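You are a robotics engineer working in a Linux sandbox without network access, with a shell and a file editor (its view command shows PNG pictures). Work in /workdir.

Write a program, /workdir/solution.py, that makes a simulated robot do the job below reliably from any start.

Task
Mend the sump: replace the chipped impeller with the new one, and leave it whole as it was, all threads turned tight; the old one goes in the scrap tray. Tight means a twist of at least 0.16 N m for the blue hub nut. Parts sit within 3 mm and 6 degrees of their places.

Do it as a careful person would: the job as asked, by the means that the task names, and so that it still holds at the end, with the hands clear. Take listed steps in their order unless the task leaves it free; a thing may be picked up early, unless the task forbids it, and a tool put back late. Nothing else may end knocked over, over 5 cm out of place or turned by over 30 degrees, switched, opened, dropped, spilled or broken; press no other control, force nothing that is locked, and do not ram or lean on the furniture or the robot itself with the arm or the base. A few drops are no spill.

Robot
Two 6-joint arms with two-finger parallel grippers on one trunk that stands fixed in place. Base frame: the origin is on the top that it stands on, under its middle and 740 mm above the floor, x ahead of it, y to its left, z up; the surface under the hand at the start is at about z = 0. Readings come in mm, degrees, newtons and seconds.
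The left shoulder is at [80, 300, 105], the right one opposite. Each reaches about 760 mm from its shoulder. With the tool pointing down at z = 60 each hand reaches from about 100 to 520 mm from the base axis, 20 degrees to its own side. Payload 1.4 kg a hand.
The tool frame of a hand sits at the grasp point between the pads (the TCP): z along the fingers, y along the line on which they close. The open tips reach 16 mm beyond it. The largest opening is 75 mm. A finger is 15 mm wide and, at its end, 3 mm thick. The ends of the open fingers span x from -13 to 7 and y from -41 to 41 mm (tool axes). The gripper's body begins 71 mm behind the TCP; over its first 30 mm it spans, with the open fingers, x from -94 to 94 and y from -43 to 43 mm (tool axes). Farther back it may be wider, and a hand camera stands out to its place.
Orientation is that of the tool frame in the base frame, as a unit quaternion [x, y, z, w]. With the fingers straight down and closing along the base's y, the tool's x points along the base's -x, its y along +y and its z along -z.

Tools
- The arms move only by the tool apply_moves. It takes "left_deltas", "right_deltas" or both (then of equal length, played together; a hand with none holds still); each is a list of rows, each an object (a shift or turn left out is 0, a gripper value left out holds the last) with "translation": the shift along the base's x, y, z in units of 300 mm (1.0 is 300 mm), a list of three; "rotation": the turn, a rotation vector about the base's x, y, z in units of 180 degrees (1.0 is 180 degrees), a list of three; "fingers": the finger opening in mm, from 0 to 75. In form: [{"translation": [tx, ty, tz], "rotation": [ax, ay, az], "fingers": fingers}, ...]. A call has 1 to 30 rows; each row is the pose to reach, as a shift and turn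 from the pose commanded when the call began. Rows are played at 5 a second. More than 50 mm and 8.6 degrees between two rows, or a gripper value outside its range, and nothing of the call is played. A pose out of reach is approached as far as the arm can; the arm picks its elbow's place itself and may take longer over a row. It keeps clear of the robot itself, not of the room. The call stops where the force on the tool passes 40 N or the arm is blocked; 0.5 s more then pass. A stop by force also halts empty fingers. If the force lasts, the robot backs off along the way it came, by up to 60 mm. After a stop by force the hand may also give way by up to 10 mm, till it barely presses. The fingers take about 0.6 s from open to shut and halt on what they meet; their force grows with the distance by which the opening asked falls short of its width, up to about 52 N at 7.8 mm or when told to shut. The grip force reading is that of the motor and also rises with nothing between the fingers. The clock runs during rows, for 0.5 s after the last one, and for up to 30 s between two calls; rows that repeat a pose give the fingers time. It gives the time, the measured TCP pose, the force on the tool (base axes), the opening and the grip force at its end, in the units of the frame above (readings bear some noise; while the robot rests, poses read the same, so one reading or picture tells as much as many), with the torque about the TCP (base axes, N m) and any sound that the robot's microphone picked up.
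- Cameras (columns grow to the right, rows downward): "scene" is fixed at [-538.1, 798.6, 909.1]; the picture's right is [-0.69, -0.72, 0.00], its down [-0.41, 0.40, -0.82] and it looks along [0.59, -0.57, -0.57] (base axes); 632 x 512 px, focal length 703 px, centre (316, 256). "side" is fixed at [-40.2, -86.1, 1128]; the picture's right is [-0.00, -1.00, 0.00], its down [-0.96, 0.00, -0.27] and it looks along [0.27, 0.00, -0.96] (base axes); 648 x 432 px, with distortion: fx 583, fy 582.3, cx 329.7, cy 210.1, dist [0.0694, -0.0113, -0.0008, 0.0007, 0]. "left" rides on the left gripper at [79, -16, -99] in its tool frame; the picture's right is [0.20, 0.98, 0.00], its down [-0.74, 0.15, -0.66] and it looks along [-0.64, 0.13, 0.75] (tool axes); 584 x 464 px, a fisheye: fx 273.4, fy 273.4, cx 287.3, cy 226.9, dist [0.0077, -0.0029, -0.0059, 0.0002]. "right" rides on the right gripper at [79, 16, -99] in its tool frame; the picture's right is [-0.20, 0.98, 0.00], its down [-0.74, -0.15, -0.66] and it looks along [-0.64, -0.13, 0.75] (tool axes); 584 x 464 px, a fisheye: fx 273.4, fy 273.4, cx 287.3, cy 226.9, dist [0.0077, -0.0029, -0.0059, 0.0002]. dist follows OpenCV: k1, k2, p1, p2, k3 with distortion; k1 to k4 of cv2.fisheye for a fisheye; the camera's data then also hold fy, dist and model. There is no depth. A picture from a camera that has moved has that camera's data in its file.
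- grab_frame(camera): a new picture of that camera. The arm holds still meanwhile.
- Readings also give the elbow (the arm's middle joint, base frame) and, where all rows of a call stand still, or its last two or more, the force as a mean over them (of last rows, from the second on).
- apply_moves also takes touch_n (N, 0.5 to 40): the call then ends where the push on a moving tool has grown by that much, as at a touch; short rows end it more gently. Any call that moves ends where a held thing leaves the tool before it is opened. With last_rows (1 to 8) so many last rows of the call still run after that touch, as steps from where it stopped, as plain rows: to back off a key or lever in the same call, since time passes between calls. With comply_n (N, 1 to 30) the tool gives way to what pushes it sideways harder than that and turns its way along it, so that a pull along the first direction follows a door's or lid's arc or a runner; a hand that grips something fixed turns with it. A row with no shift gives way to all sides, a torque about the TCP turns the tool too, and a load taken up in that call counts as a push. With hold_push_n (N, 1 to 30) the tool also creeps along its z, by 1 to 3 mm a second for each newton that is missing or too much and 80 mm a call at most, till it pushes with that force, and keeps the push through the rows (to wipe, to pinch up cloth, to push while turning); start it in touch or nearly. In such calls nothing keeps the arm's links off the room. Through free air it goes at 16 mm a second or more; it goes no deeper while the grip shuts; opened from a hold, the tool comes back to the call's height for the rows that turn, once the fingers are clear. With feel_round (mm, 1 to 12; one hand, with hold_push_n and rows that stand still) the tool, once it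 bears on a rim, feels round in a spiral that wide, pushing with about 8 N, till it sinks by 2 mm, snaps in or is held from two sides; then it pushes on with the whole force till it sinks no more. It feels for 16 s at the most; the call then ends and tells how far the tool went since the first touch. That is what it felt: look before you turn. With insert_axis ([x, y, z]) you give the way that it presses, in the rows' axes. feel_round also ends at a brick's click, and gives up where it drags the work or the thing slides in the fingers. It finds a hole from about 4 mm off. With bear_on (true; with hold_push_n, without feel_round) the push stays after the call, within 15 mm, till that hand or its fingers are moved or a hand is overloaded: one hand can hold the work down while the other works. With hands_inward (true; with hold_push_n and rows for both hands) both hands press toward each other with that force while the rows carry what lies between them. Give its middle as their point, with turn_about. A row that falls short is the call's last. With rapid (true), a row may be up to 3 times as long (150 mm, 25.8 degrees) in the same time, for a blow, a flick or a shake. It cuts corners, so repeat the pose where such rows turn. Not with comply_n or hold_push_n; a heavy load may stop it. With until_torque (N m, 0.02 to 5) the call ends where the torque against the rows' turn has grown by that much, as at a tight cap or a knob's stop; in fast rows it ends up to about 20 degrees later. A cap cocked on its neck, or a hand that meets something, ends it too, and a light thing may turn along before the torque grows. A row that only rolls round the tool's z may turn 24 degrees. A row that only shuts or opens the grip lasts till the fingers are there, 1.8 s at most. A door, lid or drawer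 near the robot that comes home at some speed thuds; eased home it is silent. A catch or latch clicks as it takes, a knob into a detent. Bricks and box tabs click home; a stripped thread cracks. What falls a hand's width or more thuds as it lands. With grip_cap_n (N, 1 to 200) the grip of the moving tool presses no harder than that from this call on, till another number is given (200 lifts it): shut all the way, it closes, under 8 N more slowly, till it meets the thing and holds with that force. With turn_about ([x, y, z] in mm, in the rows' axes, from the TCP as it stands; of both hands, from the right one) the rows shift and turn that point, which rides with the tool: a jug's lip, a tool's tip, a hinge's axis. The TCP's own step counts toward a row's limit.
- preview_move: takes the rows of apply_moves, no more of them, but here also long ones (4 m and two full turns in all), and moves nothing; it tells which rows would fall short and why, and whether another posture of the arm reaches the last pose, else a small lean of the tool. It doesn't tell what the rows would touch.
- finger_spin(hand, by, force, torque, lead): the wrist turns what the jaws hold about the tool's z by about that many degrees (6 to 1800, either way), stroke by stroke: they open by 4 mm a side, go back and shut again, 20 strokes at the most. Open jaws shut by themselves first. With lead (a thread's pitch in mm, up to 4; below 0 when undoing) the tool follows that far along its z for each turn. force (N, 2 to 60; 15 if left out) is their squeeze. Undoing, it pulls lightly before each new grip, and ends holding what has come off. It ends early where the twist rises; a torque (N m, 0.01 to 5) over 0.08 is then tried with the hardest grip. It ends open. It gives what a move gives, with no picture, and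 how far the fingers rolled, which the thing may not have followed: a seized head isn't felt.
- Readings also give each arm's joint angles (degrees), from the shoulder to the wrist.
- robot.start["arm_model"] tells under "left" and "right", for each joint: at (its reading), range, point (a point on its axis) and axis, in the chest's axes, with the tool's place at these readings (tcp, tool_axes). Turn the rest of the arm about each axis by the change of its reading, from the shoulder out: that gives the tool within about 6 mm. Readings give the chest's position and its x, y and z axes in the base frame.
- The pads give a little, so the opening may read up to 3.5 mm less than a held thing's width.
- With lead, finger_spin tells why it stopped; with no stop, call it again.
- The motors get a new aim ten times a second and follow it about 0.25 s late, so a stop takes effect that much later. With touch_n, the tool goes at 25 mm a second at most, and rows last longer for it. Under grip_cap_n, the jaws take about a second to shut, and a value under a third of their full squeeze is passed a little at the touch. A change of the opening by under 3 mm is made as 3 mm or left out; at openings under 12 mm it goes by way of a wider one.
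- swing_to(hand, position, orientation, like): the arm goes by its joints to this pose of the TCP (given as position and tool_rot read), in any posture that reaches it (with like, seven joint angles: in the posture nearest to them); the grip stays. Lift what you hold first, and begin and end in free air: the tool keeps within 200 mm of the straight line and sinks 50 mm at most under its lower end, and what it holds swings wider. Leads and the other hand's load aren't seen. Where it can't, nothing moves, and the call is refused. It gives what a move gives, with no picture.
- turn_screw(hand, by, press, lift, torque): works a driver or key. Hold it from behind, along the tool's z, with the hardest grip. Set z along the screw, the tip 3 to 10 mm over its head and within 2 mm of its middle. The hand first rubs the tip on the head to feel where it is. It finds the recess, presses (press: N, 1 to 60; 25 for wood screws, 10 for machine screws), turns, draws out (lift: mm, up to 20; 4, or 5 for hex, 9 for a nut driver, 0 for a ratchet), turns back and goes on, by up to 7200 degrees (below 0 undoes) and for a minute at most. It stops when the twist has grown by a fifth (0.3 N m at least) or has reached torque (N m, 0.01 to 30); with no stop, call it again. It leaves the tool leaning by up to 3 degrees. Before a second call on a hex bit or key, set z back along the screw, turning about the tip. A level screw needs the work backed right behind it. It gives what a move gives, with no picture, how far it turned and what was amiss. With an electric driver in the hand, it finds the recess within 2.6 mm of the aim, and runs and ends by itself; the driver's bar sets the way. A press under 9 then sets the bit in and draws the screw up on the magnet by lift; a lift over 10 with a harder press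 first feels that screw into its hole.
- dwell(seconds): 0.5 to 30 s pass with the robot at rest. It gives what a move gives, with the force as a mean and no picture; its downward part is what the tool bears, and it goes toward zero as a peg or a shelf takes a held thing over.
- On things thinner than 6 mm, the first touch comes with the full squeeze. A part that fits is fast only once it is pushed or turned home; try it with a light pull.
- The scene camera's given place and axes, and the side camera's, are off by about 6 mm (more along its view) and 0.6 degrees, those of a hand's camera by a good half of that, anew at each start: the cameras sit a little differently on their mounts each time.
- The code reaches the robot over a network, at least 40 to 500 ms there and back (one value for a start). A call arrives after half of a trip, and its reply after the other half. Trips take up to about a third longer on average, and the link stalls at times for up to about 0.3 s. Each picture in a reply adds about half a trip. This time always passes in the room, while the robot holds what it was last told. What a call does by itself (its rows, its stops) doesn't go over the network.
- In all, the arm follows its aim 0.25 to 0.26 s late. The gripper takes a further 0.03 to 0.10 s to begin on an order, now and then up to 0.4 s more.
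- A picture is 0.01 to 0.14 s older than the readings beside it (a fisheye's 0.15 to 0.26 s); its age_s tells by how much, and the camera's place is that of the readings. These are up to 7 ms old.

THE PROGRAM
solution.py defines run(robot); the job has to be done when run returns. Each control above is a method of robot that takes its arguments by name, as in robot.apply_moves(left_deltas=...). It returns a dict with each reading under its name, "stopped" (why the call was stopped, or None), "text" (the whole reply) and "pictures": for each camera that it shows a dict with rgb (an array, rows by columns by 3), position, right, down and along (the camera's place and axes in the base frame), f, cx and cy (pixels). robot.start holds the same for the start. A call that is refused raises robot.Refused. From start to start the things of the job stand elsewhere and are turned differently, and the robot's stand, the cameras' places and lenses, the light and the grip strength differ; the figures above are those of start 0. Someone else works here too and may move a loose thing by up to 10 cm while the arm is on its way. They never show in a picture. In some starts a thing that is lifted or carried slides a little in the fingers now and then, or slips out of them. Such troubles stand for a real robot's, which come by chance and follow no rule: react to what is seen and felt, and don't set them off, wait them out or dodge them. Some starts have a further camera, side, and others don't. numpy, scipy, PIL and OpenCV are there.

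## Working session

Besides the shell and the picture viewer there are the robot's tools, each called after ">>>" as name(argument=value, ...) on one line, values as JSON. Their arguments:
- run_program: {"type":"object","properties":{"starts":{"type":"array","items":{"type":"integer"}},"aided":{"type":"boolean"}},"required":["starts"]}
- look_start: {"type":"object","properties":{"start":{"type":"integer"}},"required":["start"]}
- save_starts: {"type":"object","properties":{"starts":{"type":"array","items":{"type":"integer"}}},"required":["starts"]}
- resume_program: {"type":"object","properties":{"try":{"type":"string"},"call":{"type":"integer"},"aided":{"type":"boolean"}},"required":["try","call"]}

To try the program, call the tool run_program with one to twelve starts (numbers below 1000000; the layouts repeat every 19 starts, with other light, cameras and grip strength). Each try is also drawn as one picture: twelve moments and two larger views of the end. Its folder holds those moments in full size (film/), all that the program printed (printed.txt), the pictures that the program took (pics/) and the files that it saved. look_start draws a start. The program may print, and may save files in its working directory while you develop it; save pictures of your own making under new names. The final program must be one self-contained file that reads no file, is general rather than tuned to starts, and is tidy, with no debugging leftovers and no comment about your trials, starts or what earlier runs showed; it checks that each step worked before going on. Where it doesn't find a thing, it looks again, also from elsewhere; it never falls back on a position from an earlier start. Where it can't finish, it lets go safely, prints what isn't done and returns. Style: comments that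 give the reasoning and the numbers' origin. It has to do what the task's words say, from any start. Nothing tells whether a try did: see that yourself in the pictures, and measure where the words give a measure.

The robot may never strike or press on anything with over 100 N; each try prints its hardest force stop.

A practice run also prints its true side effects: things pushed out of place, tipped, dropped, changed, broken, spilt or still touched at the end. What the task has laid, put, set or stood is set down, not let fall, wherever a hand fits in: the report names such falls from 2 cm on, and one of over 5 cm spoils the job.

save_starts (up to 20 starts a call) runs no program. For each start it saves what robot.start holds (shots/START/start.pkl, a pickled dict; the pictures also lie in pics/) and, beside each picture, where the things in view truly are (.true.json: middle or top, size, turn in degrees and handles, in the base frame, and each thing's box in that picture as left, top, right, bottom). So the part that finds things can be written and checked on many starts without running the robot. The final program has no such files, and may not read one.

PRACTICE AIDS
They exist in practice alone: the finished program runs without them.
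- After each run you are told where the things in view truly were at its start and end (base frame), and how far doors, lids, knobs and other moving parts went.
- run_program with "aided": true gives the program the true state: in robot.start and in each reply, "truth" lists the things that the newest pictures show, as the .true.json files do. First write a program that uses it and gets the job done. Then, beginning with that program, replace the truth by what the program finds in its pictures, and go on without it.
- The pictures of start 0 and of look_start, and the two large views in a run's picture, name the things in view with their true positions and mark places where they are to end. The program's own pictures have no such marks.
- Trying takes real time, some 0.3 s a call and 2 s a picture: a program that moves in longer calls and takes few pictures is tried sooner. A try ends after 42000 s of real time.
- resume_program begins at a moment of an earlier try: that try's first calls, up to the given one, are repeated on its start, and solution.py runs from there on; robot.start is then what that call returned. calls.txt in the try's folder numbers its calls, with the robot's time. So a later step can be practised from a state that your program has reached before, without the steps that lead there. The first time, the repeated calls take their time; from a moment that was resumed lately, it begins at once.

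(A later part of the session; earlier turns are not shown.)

```bash
cd /workdir/src; cat p4_bench.py p6_plan.py
```

```text
# ---------------------------------------------------------------------------------------------
# The bench: where things are, and where there is room
# ---------------------------------------------------------------------------------------------

CELL = 3
MAP_X, MAP_Y = np.arange(-420, 391, CELL), np.arange(-600, 601, CELL)
MAP = lattice(MAP_X, MAP_Y, [0.0]).reshape(len(MAP_X), len(MAP_Y), 3)
CLUTTER_TOP = 45  # the other jobs' things that lie about are lower than this
LEAFLET_TOP = 265


def cells(points):
    """The map's rows and columns under these points."""
    return tuple(np.clip(np.int32(np.round((points[..., k] - axis[0]) / CELL)), 0, len(axis) - 1)
                 for k, axis in enumerate((MAP_X, MAP_Y)))


def steepness(view, points):
    """The sine of the angle under which the camera looks down on points."""
    rays = view.eye[:3, 3] - points
    return rays[..., 2] / np.linalg.norm(rays, axis=-1)


def spread_out(view, mask, height):
    """The pixels that show the map's cells at some height, and which cells are in good sight."""
    points = MAP + (0, 0, height)
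    pixels = view.pixels(placed(inverse(view.eye), points))
    return pixels, (steepness(view, points) > 0.4) & (sample(mask, pixels) == 0)


def wood_in(views):
    """The table's colour: the median of all that lies about the sump, which is mostly bare."""
    about = (np.abs(MAP - (-60, 0, 0)) < (170, 280, 1)).all(-1) & (np.abs(MAP).max(-1) > 120)
    spreads = [(view.image, *spread_out(view, view.mask, 0)) for view in views]
    return np.median(np.vstack([sample(image, pixels)[seen & about]
                                for image, pixels, seen in spreads]), 0) + 4


def colour_map(view, mask, height):
    """For each colour the map's cells that show it; under 'any' all that are in sight."""
    pixels, seen = spread_out(view, mask, height)
    warmth, tint, light = np.moveaxis(sample(view.shades, pixels), -1, 0)
    # White has a warmth of -0.22, the greys -0.4, the nut's blue -2 and brown +0.45.
    grey = seen & (warmth < -0.11) & (warmth > -1.1) & (np.abs(tint) < 0.15)
    beige = seen & (warmth > -0.11) & (warmth < 0.2) & (np.abs(tint) < 0.1)
    return {'any': seen,
            'wood': beige & (light > -0.8),
            'white': grey & (light > -0.9),
            'slate': grey & (light < -0.3),
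            'blue': seen & (warmth < -1.3),
            'brown': seen & (warmth > 0.25) & (tint > -0.2) & (light < -0.3),
            'red': seen & (warmth > 0.3) & (tint < -0.35)}


def likely_poses(part, maps, allowed):
    """The three poses in which the part's footprint has most of its colour, and wood around."""
    coloured, wooden, seen = (np.float32(np.sum([colours[key] for colours in maps], 0))
                              for key in (part.colour, 'wood', 'any'))
    layers = coloured / np.maximum(seen, 1), np.minimum(wooden, 1), np.minimum(seen, 1)
    reach = int((part.reach + 24) / CELL)
    span = np.arange(-reach, reach + 1) * CELL
    patch = lattice(span, span, [0]).reshape(len(span), len(span), 3)
    yaws = [0] if part.round else np.arange(0, 180, 5)

    def share(layer, zone):
        return cv2.filter2D(layer, -1, np.float32(zone / zone.sum()), borderType=0)

    merits = []
    for yaw in yaws:
        distance = part.distance(patch, upright((0, 0, 0), yaw))
        inside, border = distance < -2, (distance > 6) & (distance < 20)
        # What is out of sight counts half.
        merits.append(share(layers[0] + (1 - layers[2]) / 2, inside)
                      * share(layers[1] + (1 - layers[2]) / 2, border) * allowed)
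    merit, turned = np.max(merits, 0), np.argmax(merits, 0)
    for _ in range(3):
        peak = np.unravel_index(merit.argmax(), merit.shape)
        if merit[peak] > 0.3:
            yield upright(MAP[peak], yaws[turned[peak]])
        merit[np.linalg.norm(MAP - MAP[peak], axis=-1) < 30] = 0


class Bench:
    """The robot's newest readings, and all that is known of the things before it."""

    def __init__(self, robot):
        self.robot, self.reply = robot, robot.start
        # At these grip heights the fingertips, 5.5 mm further down, stay 4 mm or more over the
        # spray arm under the nut, the screen's disc and an impeller's vanes.
        self.nut = Part('hub nut', nut_shape, 'blue', upright((0, 0, 115)), 33, 12, 17)
        self.arm = Part('spray arm', spray_arm_shape, 'slate', upright((0, 0, 94), -90),
                        41.3, 11, 18, core=(132, 0))
        self.screen = Part('filter screen', screen_shape, 'white', upright((0, 0, 72)), 37, 14, 82)
        on_shaft = upright((*SHAFT, 47))
        self.old = Part('chipped impeller', impeller_shape(BROWN), 'brown', on_shaft, 14.8, 17, 24)
        self.new = Part('new impeller', impeller_shape(WHITE), 'white', on_shaft, 14.8, 17, 24)
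        self.tray = Part('scrap tray', tray_shape, 'red', np.eye(4), 0, 0, 8, core=(52, 42))
        self.new.state = self.tray.state = 'lost'
        self.stack = [self.nut, self.arm, self.screen]
        self.parts = self.stack + [self.old, self.new, self.tray]
        self.bare = np.ones(MAP.shape[:2], bool)  # the cells with nothing unknown on them
        self.clutter = np.full(MAP.shape[:2], 1e3)  # the distance to the nearest other cell
        self.far_edge = np.full(len(MAP_Y), 1e3)

    def call(self, control, **arguments):
        self.reply = getattr(self.robot, control)(**arguments)
        return self.reply

    def heard(self, sound):
        return any(row.startswith('heard') and sound in row
                   for row in self.reply['text'].splitlines())

    def shape(self, eye):
        """The sump as it stands now. Parts that have play only hide things."""
        hiding = [placed(part.pose, solid) for part in self.stack for solid in part.solids
                  if part.aboard and part.pose[2, 3] > RIM_TOP]
        return [(NO_EDGES, hiding)] + sump_layers(eye, closed=self.screen.aboard)

    def hidden(self, view, but=None):
        """The view's mask with the sump and the known parts drawn in, but for one of them."""
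        solids = [solid for _, solids in sump_layers(view.eye[:3, 3], True) for solid in solids]
        solids += [placed(part.pose, solid) for part in self.parts for solid in part.solids
                   if part is not but and part.state in ('seated', 'loose')]
        return view.covered(view.mask, solids, inverse(view.eye))

    def hidden_aboard(self, view, part, height):
        """The view's mask with all that stands over a part at this height on the sump."""
        solids = [] if part is self.nut else post_solids(height + 20)
        solids += [placed(other.pose, solid) for other in self.stack for solid in other.solids
                   if other.aboard and other.pose[2, 3] > height]
        return view.covered(view.mask, solids, inverse(view.eye))

    def inspect(self, part, view):
        """Fits a part that lies on or in the sump, near its last pose; None if it is not there."""
        pivot = part.pose[:3, 3]
        mask = self.hidden_aboard(view, part, pivot[2])
        slant = 2 if part.wide or slant_of(part.pose) > 3 else 0.3
        spread = [1, 1, 3, slant, slant, 0.01 if part.round else 3]
        matches = []
        for turn in [0] if part.round else range(-90, 90, 6):  # the spray arm spins freely
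            match = Match(view, view.eye, part.shape, turned(part.pose, turn), mask)
            match.seek(lattice([0], [0], np.arange(-4, 13), [0], [0],
                               [0] if part.round else np.arange(-3, 3.1, 0.5)), pivot, 2)
            matches.append(match.fit(spread, pivot))
        best = max(matches, key=lambda match: match.count)
        # The screen's holes can mislead that search, so the seat itself is always tried, too.
        for pose in best.pose, part.pose:
            match = Match(view, view.eye, part.shape, upright(part.seat[:3, 3], yaw_of(pose)), mask)
            best = max(best, match.fit(spread, pivot), key=lambda match: match.count)
        return best.pose if best.share > 0.5 and best.count >= 15 else None

    def find_aboard(self, part, view):
        """Looks for a part that has fallen onto the sump and may lie askew; True if it is found."""
        floor = RIM_TOP if part is self.nut else part.seat[2, 3]
        if part.wide:  # it has slid down the post, or hangs on it
            middle, slants = np.array([0, 0, floor]), np.arange(-4, 5, 2)
            steps = lattice([0], [0], np.arange(0, 48, 2), slants, slants,
                            [0] if part.round else 2 * slants)
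        else:
            middle, ways = np.r_[part.pose[:2, 3], floor], np.arange(-45, 46, 3)
            steps = lattice(ways, ways, np.arange(0, 54 if part is self.nut else 18, 6))
        mask, matches = self.hidden_aboard(view, part, floor), []
        for slant in lattice(*[np.arange(-32, 33, 8)] * 2):
            guess = frame(middle, spin(*slant) @ spin(z=yaw_of(part.pose)))
            match = Match(view, view.eye, part.shape, guess, mask).seek(steps, middle, 2.5)
            matches.append(match.fit([3, 3, 3, 4, 4, 0.01 if part.round else 4],
                                     match.pose[:3, 3], (7, 5, 3, 2, 2)))
        best = max(matches, key=lambda match: match.count * match.share)
        if found := best.good and on_sump(best.pose):
            part.pose, part.state = best.pose, 'loose'
        return found

    def find(self, part, views, within=1e3):
        """Looks for a part on the table, that far around its last place; True if it is found."""
        masks = [self.hidden(view, part) for view in views]
        maps = [colour_map(view, mask, 8) for view, mask in zip(views, masks)]
        allowed = np.linalg.norm((MAP - part.pose[:3, 3])[..., :2], axis=-1) < within
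        ways = np.arange(-15, 16, 3)
        turns = (0, 90) if part is self.tray else (0,)  # the tray is almost square
        spread = [5, 5, 2.5, 0.4, 0.4, 0.01 if part.round else 5]
        matches = []
        guesses = likely_poses(part, maps, allowed & (MAP[..., 0] < self.far_edge))
        for guess in itertools.chain([part.pose] * (part.state == 'loose'), guesses):
            for view, mask, colours in zip(views, masks, maps):
                for turn in turns if colours['any'][cells(guess[:3, 3])] or len(views) == 1 else []:
                    match = Match(view, view.eye, part.shape, turned(guess, turn), mask)
                    match.seek(lattice(ways, ways), guess[:3, 3], 3)
                    matches.append(match.fit(spread, match.pose[:3, 3], (7, 5, 3, 2, 2)))
            if any(match.good for match in matches):
                best = max(matches, key=lambda match: match.count * match.share)
                # Looks tell a round part's turn not at all and the others' only by half turns.
                turn = wrapped(2 * (yaw_of(best.pose) - yaw_of(part.pose))) / 2
                yaw = yaw_of(part.pose) + (0 if part.round else turn)
                part.pose, part.state = upright(best.pose[:3, 3], yaw), 'loose'
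                self.mark(part.distance(MAP, part.pose) < 12, True)  # it is no longer unknown
                return True
        return False

    def in_tray(self, view):
        """Whether a view shows the tray's floor red, with a third or more of a brown disc on it."""
        colours = colour_map(view, view.mask, 12)
        floor = self.tray.distance(MAP, self.tray.pose) < -7
        brown, red, seen = (colours[key][floor].sum() for key in ('brown', 'red', 'any'))
        return brown > np.pi * (self.old.radius / CELL) ** 2 / 3 and brown + red > 0.6 * seen

    def chart(self, views, untouched):
        """Maps the bare table: what looks like wood and hangs together.

        Seen aslant, a white wall in the shade passes for wood, so only the steeper views count.
        """
        maps = [colour_map(view, self.hidden(view), 0) for view in views]
        steep = np.array([steepness(view, MAP) * colours['any']
                          for view, colours in zip(views, maps)])
        wooden = np.array([colours['wood'] for colours in maps])
        bare = np.uint8((wooden & (steep > steep.max(0) - 0.1)).any(0))
        bare = cv2.morphologyEx(cv2.medianBlur(bare, 3), cv2.MORPH_OPEN, np.ones((5, 5)))
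        patches = cv2.connectedComponents(bare)[1]
        bare = patches == np.bincount(patches[patches > 0]).argmax()
        if untouched:
            # Beyond the sump, what covers more table than the tray could is a standing leaflet.
            depth = 165 // CELL
            covered = minimum_filter1d(~bare, depth, axis=0, origin=-(depth // 2), mode='nearest')
            edge = np.where(covered & (MAP[..., 0] > 110), MAP[..., 0], MAP_X[-1]).min(0)
            self.far_edge = minimum_filter1d(edge, 21)  # 30 mm longer at each end, to be safe
        self.bare = bare & (np.abs(MAP[..., 1]) < 550)  # what lies on it must be wholly on the map
        self.mark(np.abs(MAP).max(-1) < 112, True)  # the sump is reckoned with by its shape

    def mark(self, zone, bare):
        self.bare[zone] = bare
        self.clutter = CELL * cv2.distanceTransform(np.uint8(self.bare), cv2.DIST_L2, 5)

    def is_free(self, part, pose, view):
        """Whether a new view shows the part's place bare. What lies there is put on the map."""
        colours = colour_map(view, self.hidden(view), 0)
        taken = cv2.erode(np.uint8(colours['any'] & ~colours['wood']), np.ones((3, 3))) > 0
        distance = part.distance(MAP, pose)
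        if (taken & (distance < 0)).sum() < 4:
            return True
        self.mark(taken & (distance < 50), False)
        return False

    def room(self, points, without=()):
        """How far each point is from the things on the bench (but for the table itself)."""
        x, y, z = np.moveaxis(points, -1, 0)
        out = np.hypot(x, y)
        rows, columns = cells(points)
        # Each thing is given by the distance from its footprint and by its height.
        things = [(self.clutter[rows, columns], CLUTTER_TOP),
                  (np.maximum(np.abs(x), np.abs(y)) - 100, 7),  # the plate with its bolts
                  (out - RIM_RADIUS, 46), (np.abs(out - 85) - 4, RIM_TOP),  # the tub
                  (np.hypot(x, y + SHAFT[1]) - 21, 68),  # the debris cup
                  (out - POST_RADIUS, POST_TOP), (out - STUD_RADIUS, STUD_TOP)]
        things += [(part.distance(points, part.pose), part.pose[2, 3] + 22) for part in self.parts
                   if part.state in ('seated', 'loose') and part not in without]
        # A leaflet leans back by 20 degrees; it gets 10 mm more, as its place is roughly known.
        things.append(((self.far_edge[columns] - 10 - x) * 0.94 + z * 0.34, LEAFLET_TOP + 10))
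        return np.min([np.maximum(aside, z - top) for aside, top in things], 0)


# ---------------------------------------------------------------------------------------------
# Planning: which hand takes a part how, and where the parts wait
# ---------------------------------------------------------------------------------------------

STROKE = 120  # the nut's turn between two grips: half of what the wrist can roll
TILTS = range(-9, 28, 3)  # beyond these the fingertips would scrape what lies under a hub
MARGIN = 5  # by so much a hand strays from its course
TRIES = 100  # a search ends when the robot has refused so many ways
Carry = namedtuple('Carry', 'hand grip goal')  # grip: the part's pose in the tool's frame


def about(pose, margin):
    """The poses that a hand may take as it goes down to a pose."""
    asides = margin * heading(np.arange(0, 360, 90))
    return [frame(aside) @ raised(pose, -margin) for aside in [np.zeros(3), *asides]]


class Planner:
    def __init__(self, bench, hands):
        self.bench, self.hands = bench, hands
        self.berths = {}  # where the parts of the stack are to wait

    def lift_from(self, part, pose):
        """How far a part has to rise straight before it may move sideways."""
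        if not on_sump(pose):
            return max(30 - pose[2, 3], 0)
        return max((STUD_TOP if part in self.bench.stack else RIM_TOP) + 6 - pose[2, 3], 0)

    def turns(self, hand, part, pose, grip):
        """The turns about a part's axis at which the hand can hold it so, each with its cost."""
        bench = self.bench
        # Whatever sits over a part is off while that part is handled.
        gone = bench.parts[:min(bench.parts.index(part), 3)]
        gone = [other for other in gone if other.state == 'seated'] + [part]
        gone += [bench.tray] if part is bench.old else []
        screwed = part is bench.nut and on_sump(pose) and pose[2, 3] > POST_TOP - 3
        points, lift = hand_points(part.hub + GAP), self.lift_from(part, pose)
        found = {}
        for turn in range(0, 360, 15 if part.round else 180):
            tool = turned(pose, turn) @ inverse(grip)
            roll = wrapped(yaw_of(tool) - hand.polar(tool[:3, 3])[0] - screwed * STROKE / 2)
            room = bench.room(placed(tool, points), gone).min() if abs(roll) < 110 else 0
            stroke = [turned(pose, turn - back) @ inverse(grip)
                      for back in (np.linspace(0, STROKE, 5) if screwed else [0])]
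            if room > 2 and all(hand.joints_for(raised(tool, height)) is not None
                                for height in (lift, 0) for tool in stroke):
                found[turn] = abs(roll) / 30 + max(10 - room, 0)
                # The camera sits along the tool's x; from beyond the post it cannot see the shaft.
                found[turn] += 8 * max(tool[1, 0], 0) * (part is bench.new and on_sump(pose))
        return found

    def offers(self, hand, goals):
        """The goals within a hand's range, dearer the farther they are from its best reach."""
        return [(cost + abs(out - 300) / 40, goal) for cost, goal in goals
                if 120 < (out := hand.polar(goal[:3, 3])[1]) < 540]

    def hover(self, part, grip):
        """The tool's pose from which a part is seen and then taken."""
        tool = part.pose @ inverse(grip)
        return raised(tool, 165 - tool[2, 3] if part.aboard else 65)

    def ways(self, part, goals, takes):
        """Ways to take a part to the goals as far as reach and room go, roughly the best first."""
        offers = [(cost + 0.6 * abs(tilt), goal, tilt, hand) for hand in self.hands
                  for cost, goal in self.offers(hand, goals) for tilt in TILTS]
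        offers = (offer for offer in sorted(offers, key=lambda offer: offer[0])
                  if takes(offer[3], offer[2]))
        found, count = [], itertools.count()
        for cost, goal, tilt, hand in itertools.islice(offers, 1000 if part.round else 10000):
            while found and found[0][0] < cost + 3:
                yield heapq.heappop(found)[2:]
            # The screen and the spray arm are to end turned as they were.
            strict = goal is part.seat and part.wide
            for last, put in self.turns(hand, part, goal, part.grip(tilt)).items():
                for first, take in takes(hand, tilt).items():
                    total = cost + take + put + strict * abs(wrapped(last - first)) / 3
                    heapq.heappush(found, (total, next(count), hand, tilt, first, goal, last))
        yield from (way[2:] for way in sorted(found))

    def carry(self, part, goals, margin=MARGIN):
        """The best way to take a part to one of the goals, given as (cost, pose); or None."""
        @functools.cache
        def takes(hand, tilt):
            return self.turns(hand, part, part.pose, part.grip(tilt))

        approaches, refused = {}, set()
        for hand, tilt, first, goal, last in self.ways(part, goals, takes):
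            way = Carry(hand, turned(part.grip(tilt), -first), turned(goal, last - first))
            take, put = (hand, tilt, first), (hand, tilt, id(goal), last)
            if take not in approaches:
                approaches[take] = hand.route(hand.pose, self.hover(part, way.grip))
                if not hand.allows(approaches[take], *about(part.pose @ inverse(way.grip), margin)):
                    del takes(hand, tilt)[first]
            if first in takes(hand, tilt) and put not in refused:
                if self.leads(part, part.pose, way, approaches[take], margin):
                    return way
                refused.add(put)
            if len(refused) == TRIES:
                break
        return None

    def leads(self, part, start, way, approach=(), margin=MARGIN):
        """Whether the hand, after its approach, gets from a part's pose start to the way's goal."""
        tops = [raised(pose, self.lift_from(part, pose)) @ inverse(way.grip)
                for pose in (start, way.goal)]
        route = way.hand.route(*tops, part, way.grip)
        return way.hand.allows(route and [*approach, *route],
                               *about(way.goal @ inverse(way.grip), margin))

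    def drop_off(self, hand):
        """A place on the table for the part in a hand, just as it sits there."""
        part = hand.held
        offers = sorted(self.offers(hand, self.places_for(part)), key=lambda offer: offer[0])
        ways = (Carry(hand, hand.in_hand, turned(place, turn)) for _, place in offers
                for turns in [self.turns(hand, part, place, hand.in_hand)]
                for turn in sorted(turns, key=turns.get)[:2])
        for way in itertools.islice(ways, TRIES):
            if self.leads(part, hand.held_pose, way):
                return way.goal
        raise GiveUp(f'there is no room on the table for the {part.name}')

    def places_for(self, part):
        """Poses on the bare table with their costs: roomy ones near the sump are best."""
        bench = self.bench
        table = MAP[::5, ::5].reshape(-1, 3)
        table = table[self.hands[0].from_robot(table) > 100]  # so far the hand sticks out
        room = np.min([bench.room(MAP, [other for other in bench.parts if other.aboard])]
                      + [other.distance(MAP, pose) for other, pose in self.berths.items()
                         if other is not part and other.aboard], 0)
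        out = np.linalg.norm(table, axis=1)
        # The nut waits till the spray arm is back on, and a push of 10 cm is not to take it under.
        unhandy = out / 60 + (part is bench.nut) * np.maximum(bench.arm.reach + 120 - out, 0) / 15
        places = []
        for yaw in [0] if part.round else range(0, 180, 15):
            spines = table[:, None] + part.spine @ spin(z=yaw).T
            spare = room[cells(spines)].min(1) - part.radius
            costs = np.maximum(30 - spare, 0) / 2 + unhandy
            places += [(cost, upright(place, yaw))
                       for cost, place in zip(costs[spare > 6], table[spare > 6])]
        return places

    def find_berths(self):
        """Gives each part that is still on the post a place to wait, the big ones first."""
        bench = self.bench
        for order in (bench.arm, bench.screen, bench.nut), (bench.screen, bench.arm, bench.nut):
            self.berths = {}
            for part in order:
                if part.state == 'seated':
                    way = self.carry(part, self.places_for(part))
                    if way is None:
                        break
                    self.berths[part] = way.goal
            else:
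                return
        raise GiveUp('there is no room on the table for the parts')
```

```bash
cd /workdir/src; cat p5_hand.py
```

```text
# ---------------------------------------------------------------------------------------------
# A hand: its calibration and its moves
# ---------------------------------------------------------------------------------------------

GRIP = 45  # firm enough that a part does not pivot between the pads when it meets the post
GAP = 14  # by so much the fingers open wider than a hub
COLUMN_RADIUS = 65  # of the robot's mast and of the arms' feet
MOST_LAG = 1.4  # degrees that a command may lead a joint: thrice its friction, or about 7 N
JOINT_STIFFNESS = np.radians([80, 80, 80, 10, 10, 10])  # N m for each degree


class Hand:
    def __init__(self, bench, name):
        self.bench, self.name = bench, name
        self.side = 1 if name == 'left' else -1
        self.chain = Chain(bench.robot.start, name)
        self.offsets = np.zeros(6)  # the true joint angles less the readings
        self.origin = np.array([280.0, 0, 0])  # the sump in the base frame: ahead, till it is seen
        self.sightings = []
        self.aim = self.joints  # the joint angles last commanded
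        self.lag = np.zeros(6)  # by how much the soft joints trail the command in free air
        self.held, self.in_hand = None, None  # a part, and its pose in the tool's frame
        self.wood = None
        self.mount = camera_mount(name)
        self.find_mount(View(bench.robot.start['pictures'][name]))

    # Readings

    def reading(self, key):
        return np.array(self.bench.reply[f'{self.name}_{key}'], float)

    @property
    def joints(self):
        return self.reading('joint angles')[Chain.MOVING]

    @property
    def opening(self):
        return float(self.reading('grip_width'))

    @property
    def pose(self):
        return frame(-self.origin) @ self.chain.forward(self.joints + self.offsets)[0]

    @property
    def foot(self):
        return self.chain.points[0] * (1, 1, 0) - self.origin

    def polar(self, place):
        """The bearing and the distance of a place from the arm's foot."""
        return bearing_of(place - self.foot), np.hypot(*(place - self.foot)[:2])

    # Seeing

    def find_mount(self, view):
        """The camera sits some millimetres off its place; the fingers in its picture tell how."""
        edges, eye = finger_edges(self.opening), self.mount[:3, 3]
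        match = Match(view, self.mount, lambda _: [(edges, [])], np.eye(4), view.blind)
        match.seek(lattice(*[np.arange(-8, 8.1)] * 3), eye, 2.5)
        if match.fit([3, 3, 3, 0.25, 0.25, 0.25], eye, (4, 3, 2, 2)).share > 0.6:
            self.mount = inverse(match.pose) @ self.mount

    def look(self):
        """Takes a picture, and from it the pose of the held part and the hand's own."""
        self.bench.call('dwell', seconds=0.5)  # a picture is up to a quarter of a second old
        view = View(self.bench.robot.grab_frame(camera=self.name)['pictures'][self.name])
        view.mask = view.covered(view.blind, hand_solids(self.opening), inverse(self.mount))
        self.check_hold()
        if self.held:
            self.see_held(view)
            view.mask = view.covered(view.mask, self.held.solids,
                                     inverse(self.mount) @ self.in_hand)
        view.sighted = self.see_sump(view)
        view.eye = self.pose @ self.mount
        if self.wood is not None:
            view.compare_with(self.wood)
        return view

    def see_held(self, view):
        """The pads centre a round hub and square it; it may still slide along them, or spin."""
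        part = self.held
        spread = [3, 0.5, 3, 0.3, 3 if part.wide else 0.7, 0.01 if part.round else 3]
        height = self.held_pose[2, 3]
        post = post_solids(height + 5) if on_sump(self.held_pose) and height < POST_TOP else []
        mask = view.covered(view.mask, post, inverse(self.pose @ self.mount))
        matches = []
        pitches = (0, -4, 4, -8, 8, -12, 12, -16, 16) if part.wide else (0,)
        for turn, pitch in itertools.product((0,) if part.round else (0, -5, 5, -10, 10), pitches):
            guess = stepped(turned(self.in_hand, turn), np.r_[0, 0, 0, 0, pitch, 0], PADS)
            match = Match(view, self.mount, part.shape, guess, mask)
            match.seek(lattice(np.arange(-9, 9.1), [0], np.arange(-7, 9.1), [0], [-1.3, 0, 1.3],
                               [0] if part.round else [-2, -1, 0, 1, 2]), PADS, 2)
            matches.append(match.fit(spread, PADS))
        best = max(matches, key=lambda match: match.count * match.share)
        if best.share > 0.5:
            self.in_hand = best.pose
            if part is self.bench.screen:
                spun = screen_spin(view, inverse(self.mount) @ best.pose, mask)
                self.in_hand = turned(best.pose, spun)

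    def see_sump(self, view):
        self.calibrate()
        tool = self.pose
        match = Match(view, tool @ self.mount, self.bench.shape, np.eye(4), view.mask)
        if len(self.sightings) < 3:
            # Uncalibrated, the hand may be 6 degrees off, and the sump's place is open at first.
            rim = np.array([0, 0, RIM_TOP])
            for reach, pace in ([] if self.sightings else [(204, 6)]) + [(45, 3), (12, 2)]:
                ways = np.arange(-reach, reach + 1, pace)
                heights = [-10, 0, 10] if pace < 6 else [0]
                match.seek(lattice(ways, ways, heights), rim, 1 + pace / 2)
                if pace < 6:
                    match.seek(lattice([0], [0], [0], *[np.arange(-6, 6.1, 1.5)] * 3),
                               placed(match.pose, rim), 3)
            match.fit([15] * 3 + [3] * 3, tool[:3, 3], (10, 7, 5, 3, 2, 2))
        else:
            match.fit([3] * 3 + [0.5] * 3, tool[:3, 3], (7, 5, 3, 2, 2))
        if match.share < 0.55 or match.count < (25 if len(self.sightings) >= 3 else 80):
            return False
        doubt = np.linalg.inv(match.weight + np.diag([1e-3] * 3 + [1e-2] * 3))
        self.sightings.append((self.joints, inverse(match.pose) @ tool, doubt))
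        self.calibrate()
        return True

    def calibrate(self):
        """Fits the joints' offsets and the sump's place to the sightings.

        Fixed offsets leave errors that grow with the change of posture, so a sighting counts
        for less the more its posture differs from the present one.
        """
        prior = np.diag(1 / np.square([1.5] * 6 + [300, 300, 3]))
        for _ in range(4 if self.sightings else 0):
            normal, pull = prior.copy(), -prior @ np.r_[self.offsets, 0, 0, self.origin[2]]
            for joints, seen, doubt in self.sightings:
                pose, slope = self.chain.forward(joints + self.offsets)
                error = step(frame(-self.origin) @ pose, seen)
                slope = np.hstack([slope, -np.eye(6, 3)])
                apart = np.linalg.norm((joints - self.joints) * [1, 1, 1, 1, 1, 0.5])
                noise = np.repeat([0.15 + 0.03 * apart, 0.04 + 0.005 * apart], 3)
                weight = np.linalg.inv(doubt + np.diag(noise ** 2))
                normal += slope.T @ weight @ slope
                pull += slope.T @ weight @ error
            change = np.linalg.solve(normal, pull)
            self.offsets, self.origin = self.offsets + change[:6], self.origin + change[6:]

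    # Reach

    def joints_for(self, pose, margin=3):
        """The readings at which the hand has a pose; None if a joint would be near its end."""
        joints = self.chain.backward(frame(self.origin) @ pose)
        if joints is None:
            return None
        joints = joints - self.offsets
        low, high = self.chain.limits.T
        return joints if np.all((joints > low + margin) & (joints < high - margin)) else None

    def leaning(self, pose):
        """The pose, leaning outward as little as it must: the wrist cannot point down up high."""
        across = heading(self.polar(pose[:3, 3])[0] - 90)
        for lean in range(0, 40, 2):
            leaned = stepped(pose, np.r_[0, 0, 0, across * lean])
            if self.joints_for(leaned, 2) is not None:
                return leaned
        return None

    def from_robot(self, points):
        """How far points are from the mast and the arms' feet. The robot guards only its hands."""
        foot = self.chain.points[0, :2]
        columns = np.array([foot, (0, 0), foot * (1, -1)]) - self.origin[:2]
        return np.linalg.norm(points[:, None, :2] - columns, axis=-1).min(1) - COLUMN_RADIUS

    def allows(self, route, *poses):
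        """Whether the robot finds a route, and then these poses, clear of its own body."""
        if route is None:
            return False
        poses = route[::-3][::-1] + [self.leaning(pose) for pose in poses]
        if any(pose is None for pose in poses):
            return False
        rows = self.rows([self.aim_at(pose) for pose in poses[-30:]])
        reply = self.bench.robot.preview_move(**{f'{self.name}_deltas': rows})
        return 'fall short' not in reply['text']

    # Moving

    def rows(self, aims):
        start = self.chain.forward(self.aim)[0]
        steps = [step(start, self.chain.forward(aim)[0]) for aim in aims]
        return [{'translation': list(by[:3] / 300), 'rotation': list(by[3:] / 180)} for by in steps]

    def play(self, aims, pace=35, fingers=None, **options):
        """Commands the joints through these angles, by at most pace mm and 7.5 degrees a row."""
        fine = [self.aim]
        low, high = self.chain.limits.T
        for aim in np.clip(aims, low + 0.3, high - 0.3):
            by = step(*(self.chain.forward(joints)[0] for joints in (fine[-1], aim)))
            count = 1 + int(max(np.linalg.norm(by[:3]) / pace, np.linalg.norm(by[3:]) / 7.5))
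            fine += list(np.linspace(fine[-1], aim, count + 1)[1:])
        for first in range(1, len(fine), 30):
            chunk = fine[first:first + 30]
            rows = self.rows(chunk)
            if fingers is not None:
                rows = [dict(row, fingers=fingers) for row in rows]
            reply = self.bench.call('apply_moves', **{f'{self.name}_deltas': rows}, **options)
            stopped, short = reply['stopped'], 'out of reach' in reply['text']
            # After a stop or at the end of its reach the robot aims at where it is.
            self.aim = self.joints if stopped or short else chunk[-1]
            self.check_hold()
            if stopped and 'torque' in stopped and 'until_torque' in options:
                return False
            if stopped or short and np.abs(chunk[-1] - self.aim).max() > 2 * MOST_LAG:
                raise Mishap(f'the {self.name} hand was stopped')
        return True

    def aim_at(self, pose):
        joints = None if pose is None else self.joints_for(pose, 0.5)
        if joints is None:
            raise Mishap(f'a place is beyond the {self.name} hand')
        return joints

    def follow(self, poses, **options):
        return self.play([self.aim_at(pose) + self.lag for pose in poses], **options)

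    def slide(self, goal, pace=15, **options):
        """Moves in a straight line."""
        start = self.pose
        by = step(start, goal)
        shares = np.linspace(0, 1, 2 + int(np.linalg.norm(by[:3]) / pace))[1:]
        self.follow([self.leaning(stepped(start, by * share)) for share in shares], **options)

    def settle(self, goal, tolerance):
        """Nudges the hand in free air till it is level with the goal within the tolerance."""
        goal = self.leaning(goal)
        wanted = self.aim_at(goal)
        for _ in range(8):
            error = step(self.pose, goal)
            if np.hypot(*error[:2]) < tolerance and abs(error[2]) < 1.5:
                self.lag = np.clip(self.aim - self.joints, -MOST_LAG / 2, MOST_LAG / 2)
                return
            lead = self.aim - wanted + 0.7 * (wanted - self.joints)
            self.play([wanted + np.clip(lead, -MOST_LAG, MOST_LAG)])

    def route(self, start, goal, part=None, in_hand=None):
        """Poses that lead round the arm's foot from start to goal, over whatever is in the way."""
        (bearing, out), (end_bearing, end_out) = self.polar(start[:3, 3]), self.polar(goal[:3, 3])
        swing = end_bearing - bearing
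        roll, end_roll = wrapped(yaw_of(start) - bearing), wrapped(yaw_of(goal) - end_bearing)
        turn = swing + end_roll - roll
        # What is left of the turn is the change of tilt, taken in the tool's own axes.
        tilting = Rotation.from_matrix((spin(z=turn) @ start[:3, :3]).T @ goal[:3, :3]).as_rotvec()
        length = np.hypot(np.radians(swing) * max(out, end_out), end_out - out)
        points = hand_points(self.opening)
        carried = placed(in_hand, part.underside) if part else points[:1]
        points = np.vstack([points, carried])
        # What has been pushed close to the robot may still be taken away from there.
        nearest = min(self.from_robot(placed(start, carried)).min() - 8, 0)

        def at(share, height):
            place = self.foot + heading(bearing + swing * share) * (out + (end_out - out) * share)
            axes = spin(z=turn * share) @ start[:3, :3] @ spin(*np.degrees(tilting) * share)
            return self.leaning(frame((*place[:2], height), axes))

        def clear(pose):
            where = placed(pose, points)
            return where[:, 2].min() > CLUTTER_TOP and self.bench.room(where, [part]).min() > 8

        shares = np.linspace(0, 1, 2 + int(max(length / 22, abs(turn) / 7)))
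        heights = []
        for share in shares:
            height = start[2, 3] + (goal[2, 3] - start[2, 3]) * share
            while (pose := at(share, height)) is not None and not clear(pose):
                height += 6
            if pose is None or self.from_robot(placed(pose, carried)).min() < nearest:
                return None
            heights.append(height)
        # The arm cuts corners, so it climbs two steps early and sinks two steps late.
        return [at(share, max(heights[max(k - 2, 0):k + 3])) for k, share in enumerate(shares)]

    def travel(self, goal, fingers=None):
        poses = self.route(self.pose, goal, self.held, self.in_hand)
        if poses is None:
            raise Mishap(f'the {self.name} hand finds no clear way')
        self.lag = np.zeros(6)  # it is mostly friction, and so holds only nearby
        self.follow(poses + [self.leaning(goal)], fingers=fingers)

    def press(self, start, force):
        """Pushes up or down on what is held fast, from the command start at which it rested.

        The joints are springs. Each is wound up by its share of the force, so that the wrist
        puts no bending on the part, as a command that is merely shifted would.
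        """
        lever = np.degrees(self.chain.forward(self.joints)[1][2]) / 1000
        self.play([start + force * lever / JOINT_STIFFNESS], pace=6)

    def relax(self):
        """Takes the command back to where the hand is, so that it stays put when it lets go."""
        self.play([self.joints + self.lag])

    def lower(self, goal):
        """Sinks to about the goal till something stops it, and tells how far above it that was.

        Friction drowns a light touch in the force reading; the hand's falling behind shows it.
        """
        for depth in (5, 9, 13):
            self.slide(raised(goal, -depth), pace=8)
            height = step(goal, self.pose)[2]
            if height + depth > 3.5:
                break
        return height

    def feel_in(self, goal):
        """Rubs the held part on what it stands on, in a spiral, till it drops over it.

        The command lies 7 mm deeper, for a push of about 3 N. Friction keeps the part up to 5 mm
        inside the commanded circle.
        """
        start = self.pose
        middle = frame((*goal[:2, 3], start[2, 3] - 7), goal[:3, :3])
        spiral = np.linspace(1, 9, 224)[:, None] * heading(45 * np.arange(224))
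        for asides in np.split(spiral, 16):
            self.follow([self.leaning(frame(aside) @ middle) for aside in asides])
            if step(start, self.pose)[2] < -3:
                return True
        return False

    def comes_up(self):
        """Pulls upward with some 4 N, and tells whether the held part follows."""
        self.relax()
        start, rest = self.pose, self.aim
        self.follow([self.leaning(raised(start, 11))])
        if step(start, self.pose)[2] > 5:
            return True
        self.play([rest])
        return False

    # Gripping

    def set_fingers(self, opening, force=GRIP):
        self.play([self.aim] * 2, fingers=opening, grip_cap_n=force)

    def take(self, part, force=GRIP):
        self.set_fingers(0, force)
        if abs(self.opening - part.hub) > 2.5:
            self.set_fingers(part.hub + GAP)
            raise Mishap(f'the fingers missed the {part.name}')
        # The pads have centred the hub between them.
        in_hand = inverse(self.pose) @ part.pose
        in_hand[1, 3] -= placed(in_hand, np.array([0, 0, part.grip_height]))[1]
        self.held, self.in_hand, part.state = part, in_hand, 'held'

    def let_go(self, state):
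        part, pose = self.held, self.held_pose
        part.pose, part.state, self.held = upright(pose[:3, 3], yaw_of(pose)), state, None
        self.set_fingers(part.hub + GAP)

    def check_hold(self):
        """Fingers that have lost their part run shut, or onto the post."""
        part = self.held
        if part and (self.opening < 0.7 * part.hub or 'left the tool' in self.bench.reply['text']):
            part.pose, part.state, self.held = self.held_pose, 'lost', None
            self.set_fingers(part.hub + GAP)
            raise Mishap(f'the {part.name} slipped out of the {self.name} hand')

    def carrying(self, pose):
        """The tool's pose at which the held part has this pose."""
        return pose @ inverse(self.in_hand)

    @property
    def held_pose(self):
        return self.pose @ self.in_hand
```

```bash
cd /workdir/src; cat p7_job.py
```

```text
# ---------------------------------------------------------------------------------------------
# The job
# ---------------------------------------------------------------------------------------------

PITCH = 1.75  # of the nut's thread
NUT_GRIP = 26  # the pads then slip at about 0.5 N m, which spares the thread
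TIGHT = 0.42  # N m as read: the 0.16 asked for, up to 0.15 of the wrist's friction, and a reserve
MISHAPS = 15  # so many steps may go wrong before the job is given up


class Job:
    def __init__(self, robot):
        self.bench = Bench(robot)
        self.hands = [Hand(self.bench, name) for name in ('left', 'right')]
        self.planner = Planner(self.bench, self.hands)
        self.begun = self.tight = self.done = False
        self.undone = 0  # the nut's turn from where it was tight

    # What comes next

    def left_to_do(self):
        """The parts that are not yet where they are to end, in the order of their steps."""
        bench = self.bench
        order = [bench.old, bench.new, bench.screen, bench.arm, bench.nut]
        while order and order[0].state == ('scrapped' if order[0] is bench.old else 'seated'):
            if order.pop(0) is bench.nut and not self.tight:
                return [bench.nut]
        return order

    def advance(self):
        """Takes the next step. The state of things alone tells which, also after a mishap."""
        bench, to_do = self.bench, self.left_to_do()
        full = [hand for hand in self.hands if hand.held]
        lost = [part for part in bench.parts if part.state == 'lost']
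        in_the_way = [part for part in to_do[1:] if part.aboard]
        if not self.begun:
            self.begin()
        elif full:
            self.empty(full[0])
        elif lost:
            self.search(lost[0])
        elif in_the_way:
            self.take_off(in_the_way[-1])
        elif not to_do:
            self.finish()
        elif to_do[0] is bench.old:
            self.scrap(bench.old)
        else:
            self.put_on(to_do[0])

    # Looking round

    def lookout(self, hand, bearing=-15, out=220, roll=0):
        """A pose high over the bench, by default the hand's rest. Angles count inward."""
        bearing, roll = -hand.side * bearing, -hand.side * roll
        return pointing(hand.foot + heading(bearing) * out + (0, 0, 185), bearing + roll)

    def make_way(self, but=None):
        for hand in self.hands:
            rest = self.lookout(hand)
            if hand is not but and np.linalg.norm(step(hand.pose, rest)[:3]) > 30:
                hand.travel(rest)

    def look_at(self, place, hand=None):
        """A view of a place from high above, by the nearer hand unless one is named."""
        hand = hand or min(self.hands, key=lambda hand: hand.polar(place)[1])
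        self.make_way(hand)
        bearing, out = hand.polar(place)
        for farthest, roll in itertools.product((400, 300, 140), (0, -45, 45)):
            spot = hand.foot + heading(bearing) * np.clip(out - 30, 140, farthest) + (0, 0, 175)
            pose = pointing(spot, bearing + roll)
            if hand.allows(hand.route(hand.pose, pose, hand.held, hand.in_hand)):
                hand.travel(pose)
                break
        return hand.look()

    def survey(self):
        """Both hands look all over the bench. This calibrates them, too."""
        views = []
        for hand in self.hands:
            self.make_way(hand)
            seen = []
            for post in (10, 260, 25), (50, 250, 0), (85, 190, -35), (30, 180, -40), (-15, 220, 0):
                hand.travel(self.lookout(hand, *post), fingers=75)
                view = hand.look()
                seen += [view] if view.sighted or len(hand.sightings) >= 3 else []
            if len(hand.sightings) < 3:
                raise Mishap(f'the {hand.name} hand has not seen the sump')
            hand.wood = wood_in(seen)
            for view in seen:
                view.compare_with(hand.wood)
            views += seen
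        self.bench.chart(views, untouched=not self.begun)
        for part in self.bench.parts:
            if part.state == 'lost' or part.state == 'loose' and not part.aboard:
                if not self.bench.find(part, views):
                    part.state = 'lost'

    def begin(self):
        for hand in self.hands:
            hand.slide(self.lookout(hand), pace=30)
        self.survey()
        self.planner.find_berths()
        self.begun = True

    def search(self, part):
        """Finds a part that is not where it was: it may have been moved, or have fallen."""
        bench, views = self.bench, []
        for hand in self.hands:
            self.withdraw(hand)
        for aside in (0, 0, 0), (-70, 70, 0), (-70, -70, 0):
            views.append(self.look_at(part.pose[:3, 3] + aside))
            if part is bench.old and bench.in_tray(views[-1]):
                part.state = 'scrapped'
                return
            if (on_sump(part.pose) and bench.find_aboard(part, views[-1])
                    or bench.find(part, views, within=160)):
                return
        self.survey()
        if part.state == 'lost':
            raise GiveUp(f'the {part.name} is nowhere to be seen')

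    def locate(self, part, view):
        """Takes the pose of a part that is at rest from a close view."""
        if not part.aboard:
            found = self.bench.find(part, [view], within=130)
        elif found := (pose := self.bench.inspect(part, view)) is not None:
            off = step(part.seat, pose)
            if part.state == 'seated' and part is not self.bench.nut and off[2] < 3:
                pose = upright(part.seat[:3, 3], yaw_of(pose))  # its seat holds it truer than that
            part.pose = pose
        if not found:
            part.state = 'lost'
            raise Mishap(f'the {part.name} is not where it was')

    # Taking and setting down

    def plan(self, part, goal):
        """A way to take a part to the goal, else to any place; with a margin if there is one."""
        self.make_way()
        for hand in self.hands:  # the robot judges a way with the fingers as they stand
            hand.set_fingers(part.hub + GAP)
        for margin in MARGIN, 0:
            way = goal is not None and self.planner.carry(part, [(0, goal)], margin)
            if way := way or self.planner.carry(part, self.planner.places_for(part), margin):
                return way
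        raise Mishap(f'neither hand can take the {part.name}')

    def reach_for(self, part, goal):
        """Brings open fingers round a part's hub, ready to take it to the goal (or any place)."""
        for _ in range(4):
            way, before = self.plan(part, goal), part.pose
            hand = way.hand
            hand.travel(self.planner.hover(part, way.grip))
            self.locate(part, hand.look())
            change, tool = step(before, part.pose), part.pose @ inverse(way.grip)
            if (np.linalg.norm(change[:3]) < 15 and np.linalg.norm(change[3:]) < 10
                    and hand.allows([], tool)):
                hand.slide(raised(tool, 25))
                hand.settle(raised(tool, 20), 2)
                hand.slide(tool)
                hand.settle(tool, 0.8)
                return way
        raise Mishap(f'the {part.name} does not stay in one place')

    def pick_up(self, part, way):
        hand = way.hand
        if part.state != 'seated':
            hand.take(part)
        elif part is self.bench.nut:
            self.undo_nut(way._replace(goal=part.pose))
        else:
            hand.take(part)
            if not part.wide:
                self.pull_off(hand)
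        self.lift(hand)

    def pull_off(self, hand):
        """An impeller is a push fit, which takes 5 to about 25 N."""
        rest, start = hand.aim, hand.pose
        for force in range(6, 40, 3):
            hand.press(rest, force)
            if step(start, hand.pose)[2] > 6:
                return hand.relax()
        raise Mishap(f'the {hand.held.name} does not come off')

    def lift(self, hand):
        part, pose = hand.held, hand.held_pose
        top = raised(hand.pose, self.planner.lift_from(part, pose))
        hand.slide(top, pace=10)
        hand.settle(top, 2)
        if step(hand.pose, top)[2] > 4:
            raise Mishap(f'the {part.name} sticks')
        hand.look()

    def set_down(self, hand, pose, state):
        part = hand.held
        hand.travel(raised(hand.carrying(pose), 50))
        hand.look()
        hand.slide(raised(hand.carrying(pose), 16))
        hand.settle(raised(hand.carrying(pose), 12), 3)
        if hand.lower(hand.carrying(pose)) > 9:
            self.bench.mark(part.distance(MAP, pose) < 0, False)
            raise Mishap(f'something is in the way of the {part.name}')
        hand.relax()
        hand.let_go(state)
        hand.slide(raised(hand.pose, 65))

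    def park(self, hand, pose):
        part = hand.held
        self.set_down(hand, pose, 'loose')
        self.locate(part, hand.look())

    def empty(self, hand):
        """Frees a hand after a mishap. What is fast stays; else it is set down on bare table."""
        part = hand.held
        if on_sump(hand.held_pose) and self.planner.lift_from(part, hand.held_pose) > 3:
            if not hand.comes_up():
                home = part is self.bench.nut or step(part.seat, hand.held_pose)[2] < 3
                hand.let_go('seated' if home else 'loose')
                return self.withdraw(hand)
        self.lift(hand)
        self.park(hand, self.planner.drop_off(hand))

    def withdraw(self, hand):
        """Takes the open hand straight up, over the sump's height."""
        if hand.pose[2, 3] < 160:
            hand.slide(raised(hand.pose, 165 - hand.pose[2, 3]))

    # The nut

    def stroke(self, way, start, end, lift=0):
        """The tool's poses as it turns the nut, at the height that the nut now has.

        The angles count from the way's goal, which is the strokes' anticlockwise end.
        """
        height = POST_TOP + self.undone * PITCH / 360 + lift
        angles = np.linspace(start, end, 2 + int(abs(end - start) / 7.6))[1:]
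        return [upright((0, 0, height), yaw_of(way.goal) + angle) @ inverse(way.grip)
                for angle in angles]

    def regrip(self, way, start, end, force):
        """Turns the open hand back, and takes the nut anew."""
        poses = self.stroke(way, start, end)
        way.hand.follow(poses)
        way.hand.settle(poses[-1], 1.2)
        self.bench.nut.pose = poses[-1] @ way.grip
        way.hand.take(self.bench.nut, force)

    def undo_nut(self, way):
        hand, self.tight = way.hand, False
        while self.undone < 3600:  # the stud has under seven turns of thread
            self.regrip(way, 0, -STROKE, GRIP)
            self.undone += STROKE
            turn = self.stroke(way, -STROKE, 0)
            # Towards the stroke's end the hand pulls, so that a free nut comes up at once.
            pulls = np.linspace(0, 10, len(turn))
            hand.follow([raised(pose, pull) for pose, pull in zip(turn, pulls)])
            if step(turn[-1], hand.pose)[2] > 6:
                return
            hand.follow(turn[-1:])
            hand.let_go('seated')
        raise GiveUp('the nut does not come off')

    def start_nut(self, hand, goal):
        """Sets the nut on the stud and gives it a stroke; True if the thread has taken it."""
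        hand.lower(hand.carrying(goal))
        hand.relax()
        hand.set_fingers(0, NUT_GRIP)
        self.undone = (goal[2, 3] - POST_TOP) * 360 / PITCH - STROKE
        way = Carry(hand, hand.in_hand, goal)
        hand.follow(self.stroke(way, 0, -STROKE, -4))
        if not hand.comes_up():
            return True
        hand.follow(self.stroke(way, -STROKE, 0, 12))
        hand.set_fingers(0)
        return False

    def tighten_nut(self, way, start):
        """Screws the nut down; the open hand stands at the angle start of its stroke."""
        hand = way.hand
        while self.undone > -600:
            self.regrip(way, start, 0, NUT_GRIP)
            self.undone -= STROKE
            turn, start = self.stroke(way, 0, -STROKE, -2), -STROKE
            twist = 0
            if not hand.follow(turn, until_torque=0.12):
                # The twist has begun to rise: on by 3 degrees at a time, to the thread's stop.
                for angle in np.arange(wrapped(yaw_of(hand.pose) - yaw_of(turn[-1])), 0, -3):
                    hand.follow([upright((0, 0, 0), angle) @ turn[-1]])
                    if (twist := abs(hand.reading('torque')[2])) > TIGHT:
                        hand.relax()
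                        break
            hand.let_go('seated')
            if twist > TIGHT:
                return
        raise Mishap('the nut does not draw tight')

    # Fitting the other parts

    def slip_on(self, hand, goal):
        """Lowers the held part over its post or shaft; False if it stands on top of that."""
        part = hand.held
        stands = hand.lower(hand.carrying(raised(goal, -5))) > 3
        if stands and not hand.feel_in(hand.carrying(goal)):
            return False
        if hand.lower(hand.carrying(upright(part.seat[:3, 3], yaw_of(goal)))) > 6:
            raise Mishap(f'the {part.name} sticks on its way down')
        return True

    def snap_on(self, hand, goal):
        """Presses the impeller onto its shaft; True if it then withstands a light pull."""
        if not self.slip_on(hand, goal):
            return False
        hand.relax()
        rest = hand.aim
        for force in range(6, 31, 3):
            hand.press(rest, -force)
            if self.bench.heard('snap'):
                break
        hand.play([rest])
        return not hand.comes_up()

    def fit(self, hand, yaw):
        """Brings the held part over its seat, lines it up by sight, and puts it home."""
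        part, bench = hand.held, self.bench
        mouth, put_home = {bench.nut: (STUD_TOP - 1, self.start_nut),
                           bench.new: (SHAFT_TOP, self.snap_on)}.get(part, (POST_TOP, self.slip_on))
        entry = upright((*part.seat[:2, 3], mouth), yaw)
        top = raised(entry, max(self.planner.lift_from(part, entry), 14))
        hand.travel(hand.carrying(raised(top, 4)))
        hand.look()
        hand.settle(hand.carrying(top), 2)
        # The holes leave 0.7 mm of play, and the pictures are about as good as that.
        for aside in [np.zeros(3)] * 2 + list(1.5 * heading(np.arange(0, 360, 120))):
            goal = frame(aside) @ entry
            hand.slide(hand.carrying(raised(goal, 10)), pace=8)
            hand.settle(hand.carrying(raised(goal, 8)), 1)
            hand.look()
            for height in 8, 5, 2.5:
                hand.settle(hand.carrying(raised(goal, height)), 0.4)
            if put_home(hand, goal):
                hand.relax()
                return hand.let_go('seated')
        raise Mishap(f'the {part.name} does not go home')

    # The steps

    def take_off(self, part):
        berth = self.planner.berths.get(part)
        # Something may have been put there in the meantime.
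        if berth is not None and not self.bench.is_free(part, berth, self.look_at(berth[:3, 3])):
            self.make_way()
            self.planner.find_berths()
            raise Mishap(f'the place for the {part.name} is taken')
        way = self.reach_for(part, berth)
        self.pick_up(part, way)
        self.planner.berths.pop(part, None)
        self.park(way.hand, way.goal)

    def fetch(self, part, goal):
        """Picks a part up for its goal. If no hand reaches both, it is first moved nearer."""
        way = self.reach_for(part, goal)
        self.pick_up(part, way)
        if np.linalg.norm(step(way.goal, goal)[:3]) > 1:
            self.park(way.hand, way.goal)
            raise Mishap(f'the {part.name} had to be set down on the way')
        return way

    def scrap(self, part):
        bench = self.bench
        way = self.fetch(part, raised(bench.tray.pose, 4))
        hand = way.hand
        self.locate(bench.tray, self.look_at(bench.tray.pose[:3, 3], hand))
        self.set_down(hand, upright((*bench.tray.pose[:2, 3], 4), yaw_of(way.goal)), 'scrapped')
        if not bench.in_tray(hand.look()):
            part.state = 'lost'
            raise Mishap(f'the {part.name} is not in the tray')

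    def put_on(self, part):
        nut = self.bench.nut
        if part is nut and nut.state == 'seated':  # on its thread, but not yet tight
            way = self.reach_for(nut, nut.seat)
            self.tighten_nut(way._replace(goal=nut.pose), 0)
        else:
            way = self.fetch(part, part.seat)
            self.fit(way.hand, yaw_of(way.goal))
            if part is nut:
                self.tighten_nut(way, -STROKE)
        self.withdraw(way.hand)
        self.locate(part, way.hand.look())
        off = step(part.seat, part.pose)
        # The task allows 3 mm and 6 degrees. The spray arm is the same after half a turn.
        if off[2] > 2.5 or not part.round and abs(wrapped(2 * off[5])) / 2 > 5:
            if part is nut:  # tight too early: it is cocked on its thread
                return self.take_off(nut)
            part.state = 'loose'
            raise Mishap(f'the {part.name} does not sit as it did')
        self.tight = part is nut

    def finish(self):
        self.make_way()
        self.done = True

    def stand_down(self):
        """Frees the hands and takes them clear, as far as that can be done."""
        for hand in self.hands:
            for way_out in self.empty, self.unload:
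                with contextlib.suppress(Mishap, GiveUp, self.bench.robot.Refused):
                    if hand.held:
                        way_out(hand)
        with contextlib.suppress(Mishap, self.bench.robot.Refused):
            self.make_way()

    def unload(self, hand):
        """Sets the held part down on whatever lies straight under it."""
        while hand.held_pose[2, 3] > 0 and hand.lower(raised(hand.pose, -8)) < 0:
            pass
        hand.relax()
        hand.let_go('loose')
        self.withdraw(hand)


def run(robot):
    job = Job(robot)
    for _ in range(MISHAPS):
        try:
            while not job.done:
                job.advance()
            print('The sump is mended.')
            return
        except (Mishap, robot.Refused) as mishap:
            print(f'Trying again: {mishap}.')
        except Exception as reason:  # whatever it is, nothing may stay in the hands
            print(f'Giving up: {reason}.')
            break
    job.stand_down()
    print('Not in its place, or not fast:', ', '.join(part.name for part in job.left_to_do()))
```

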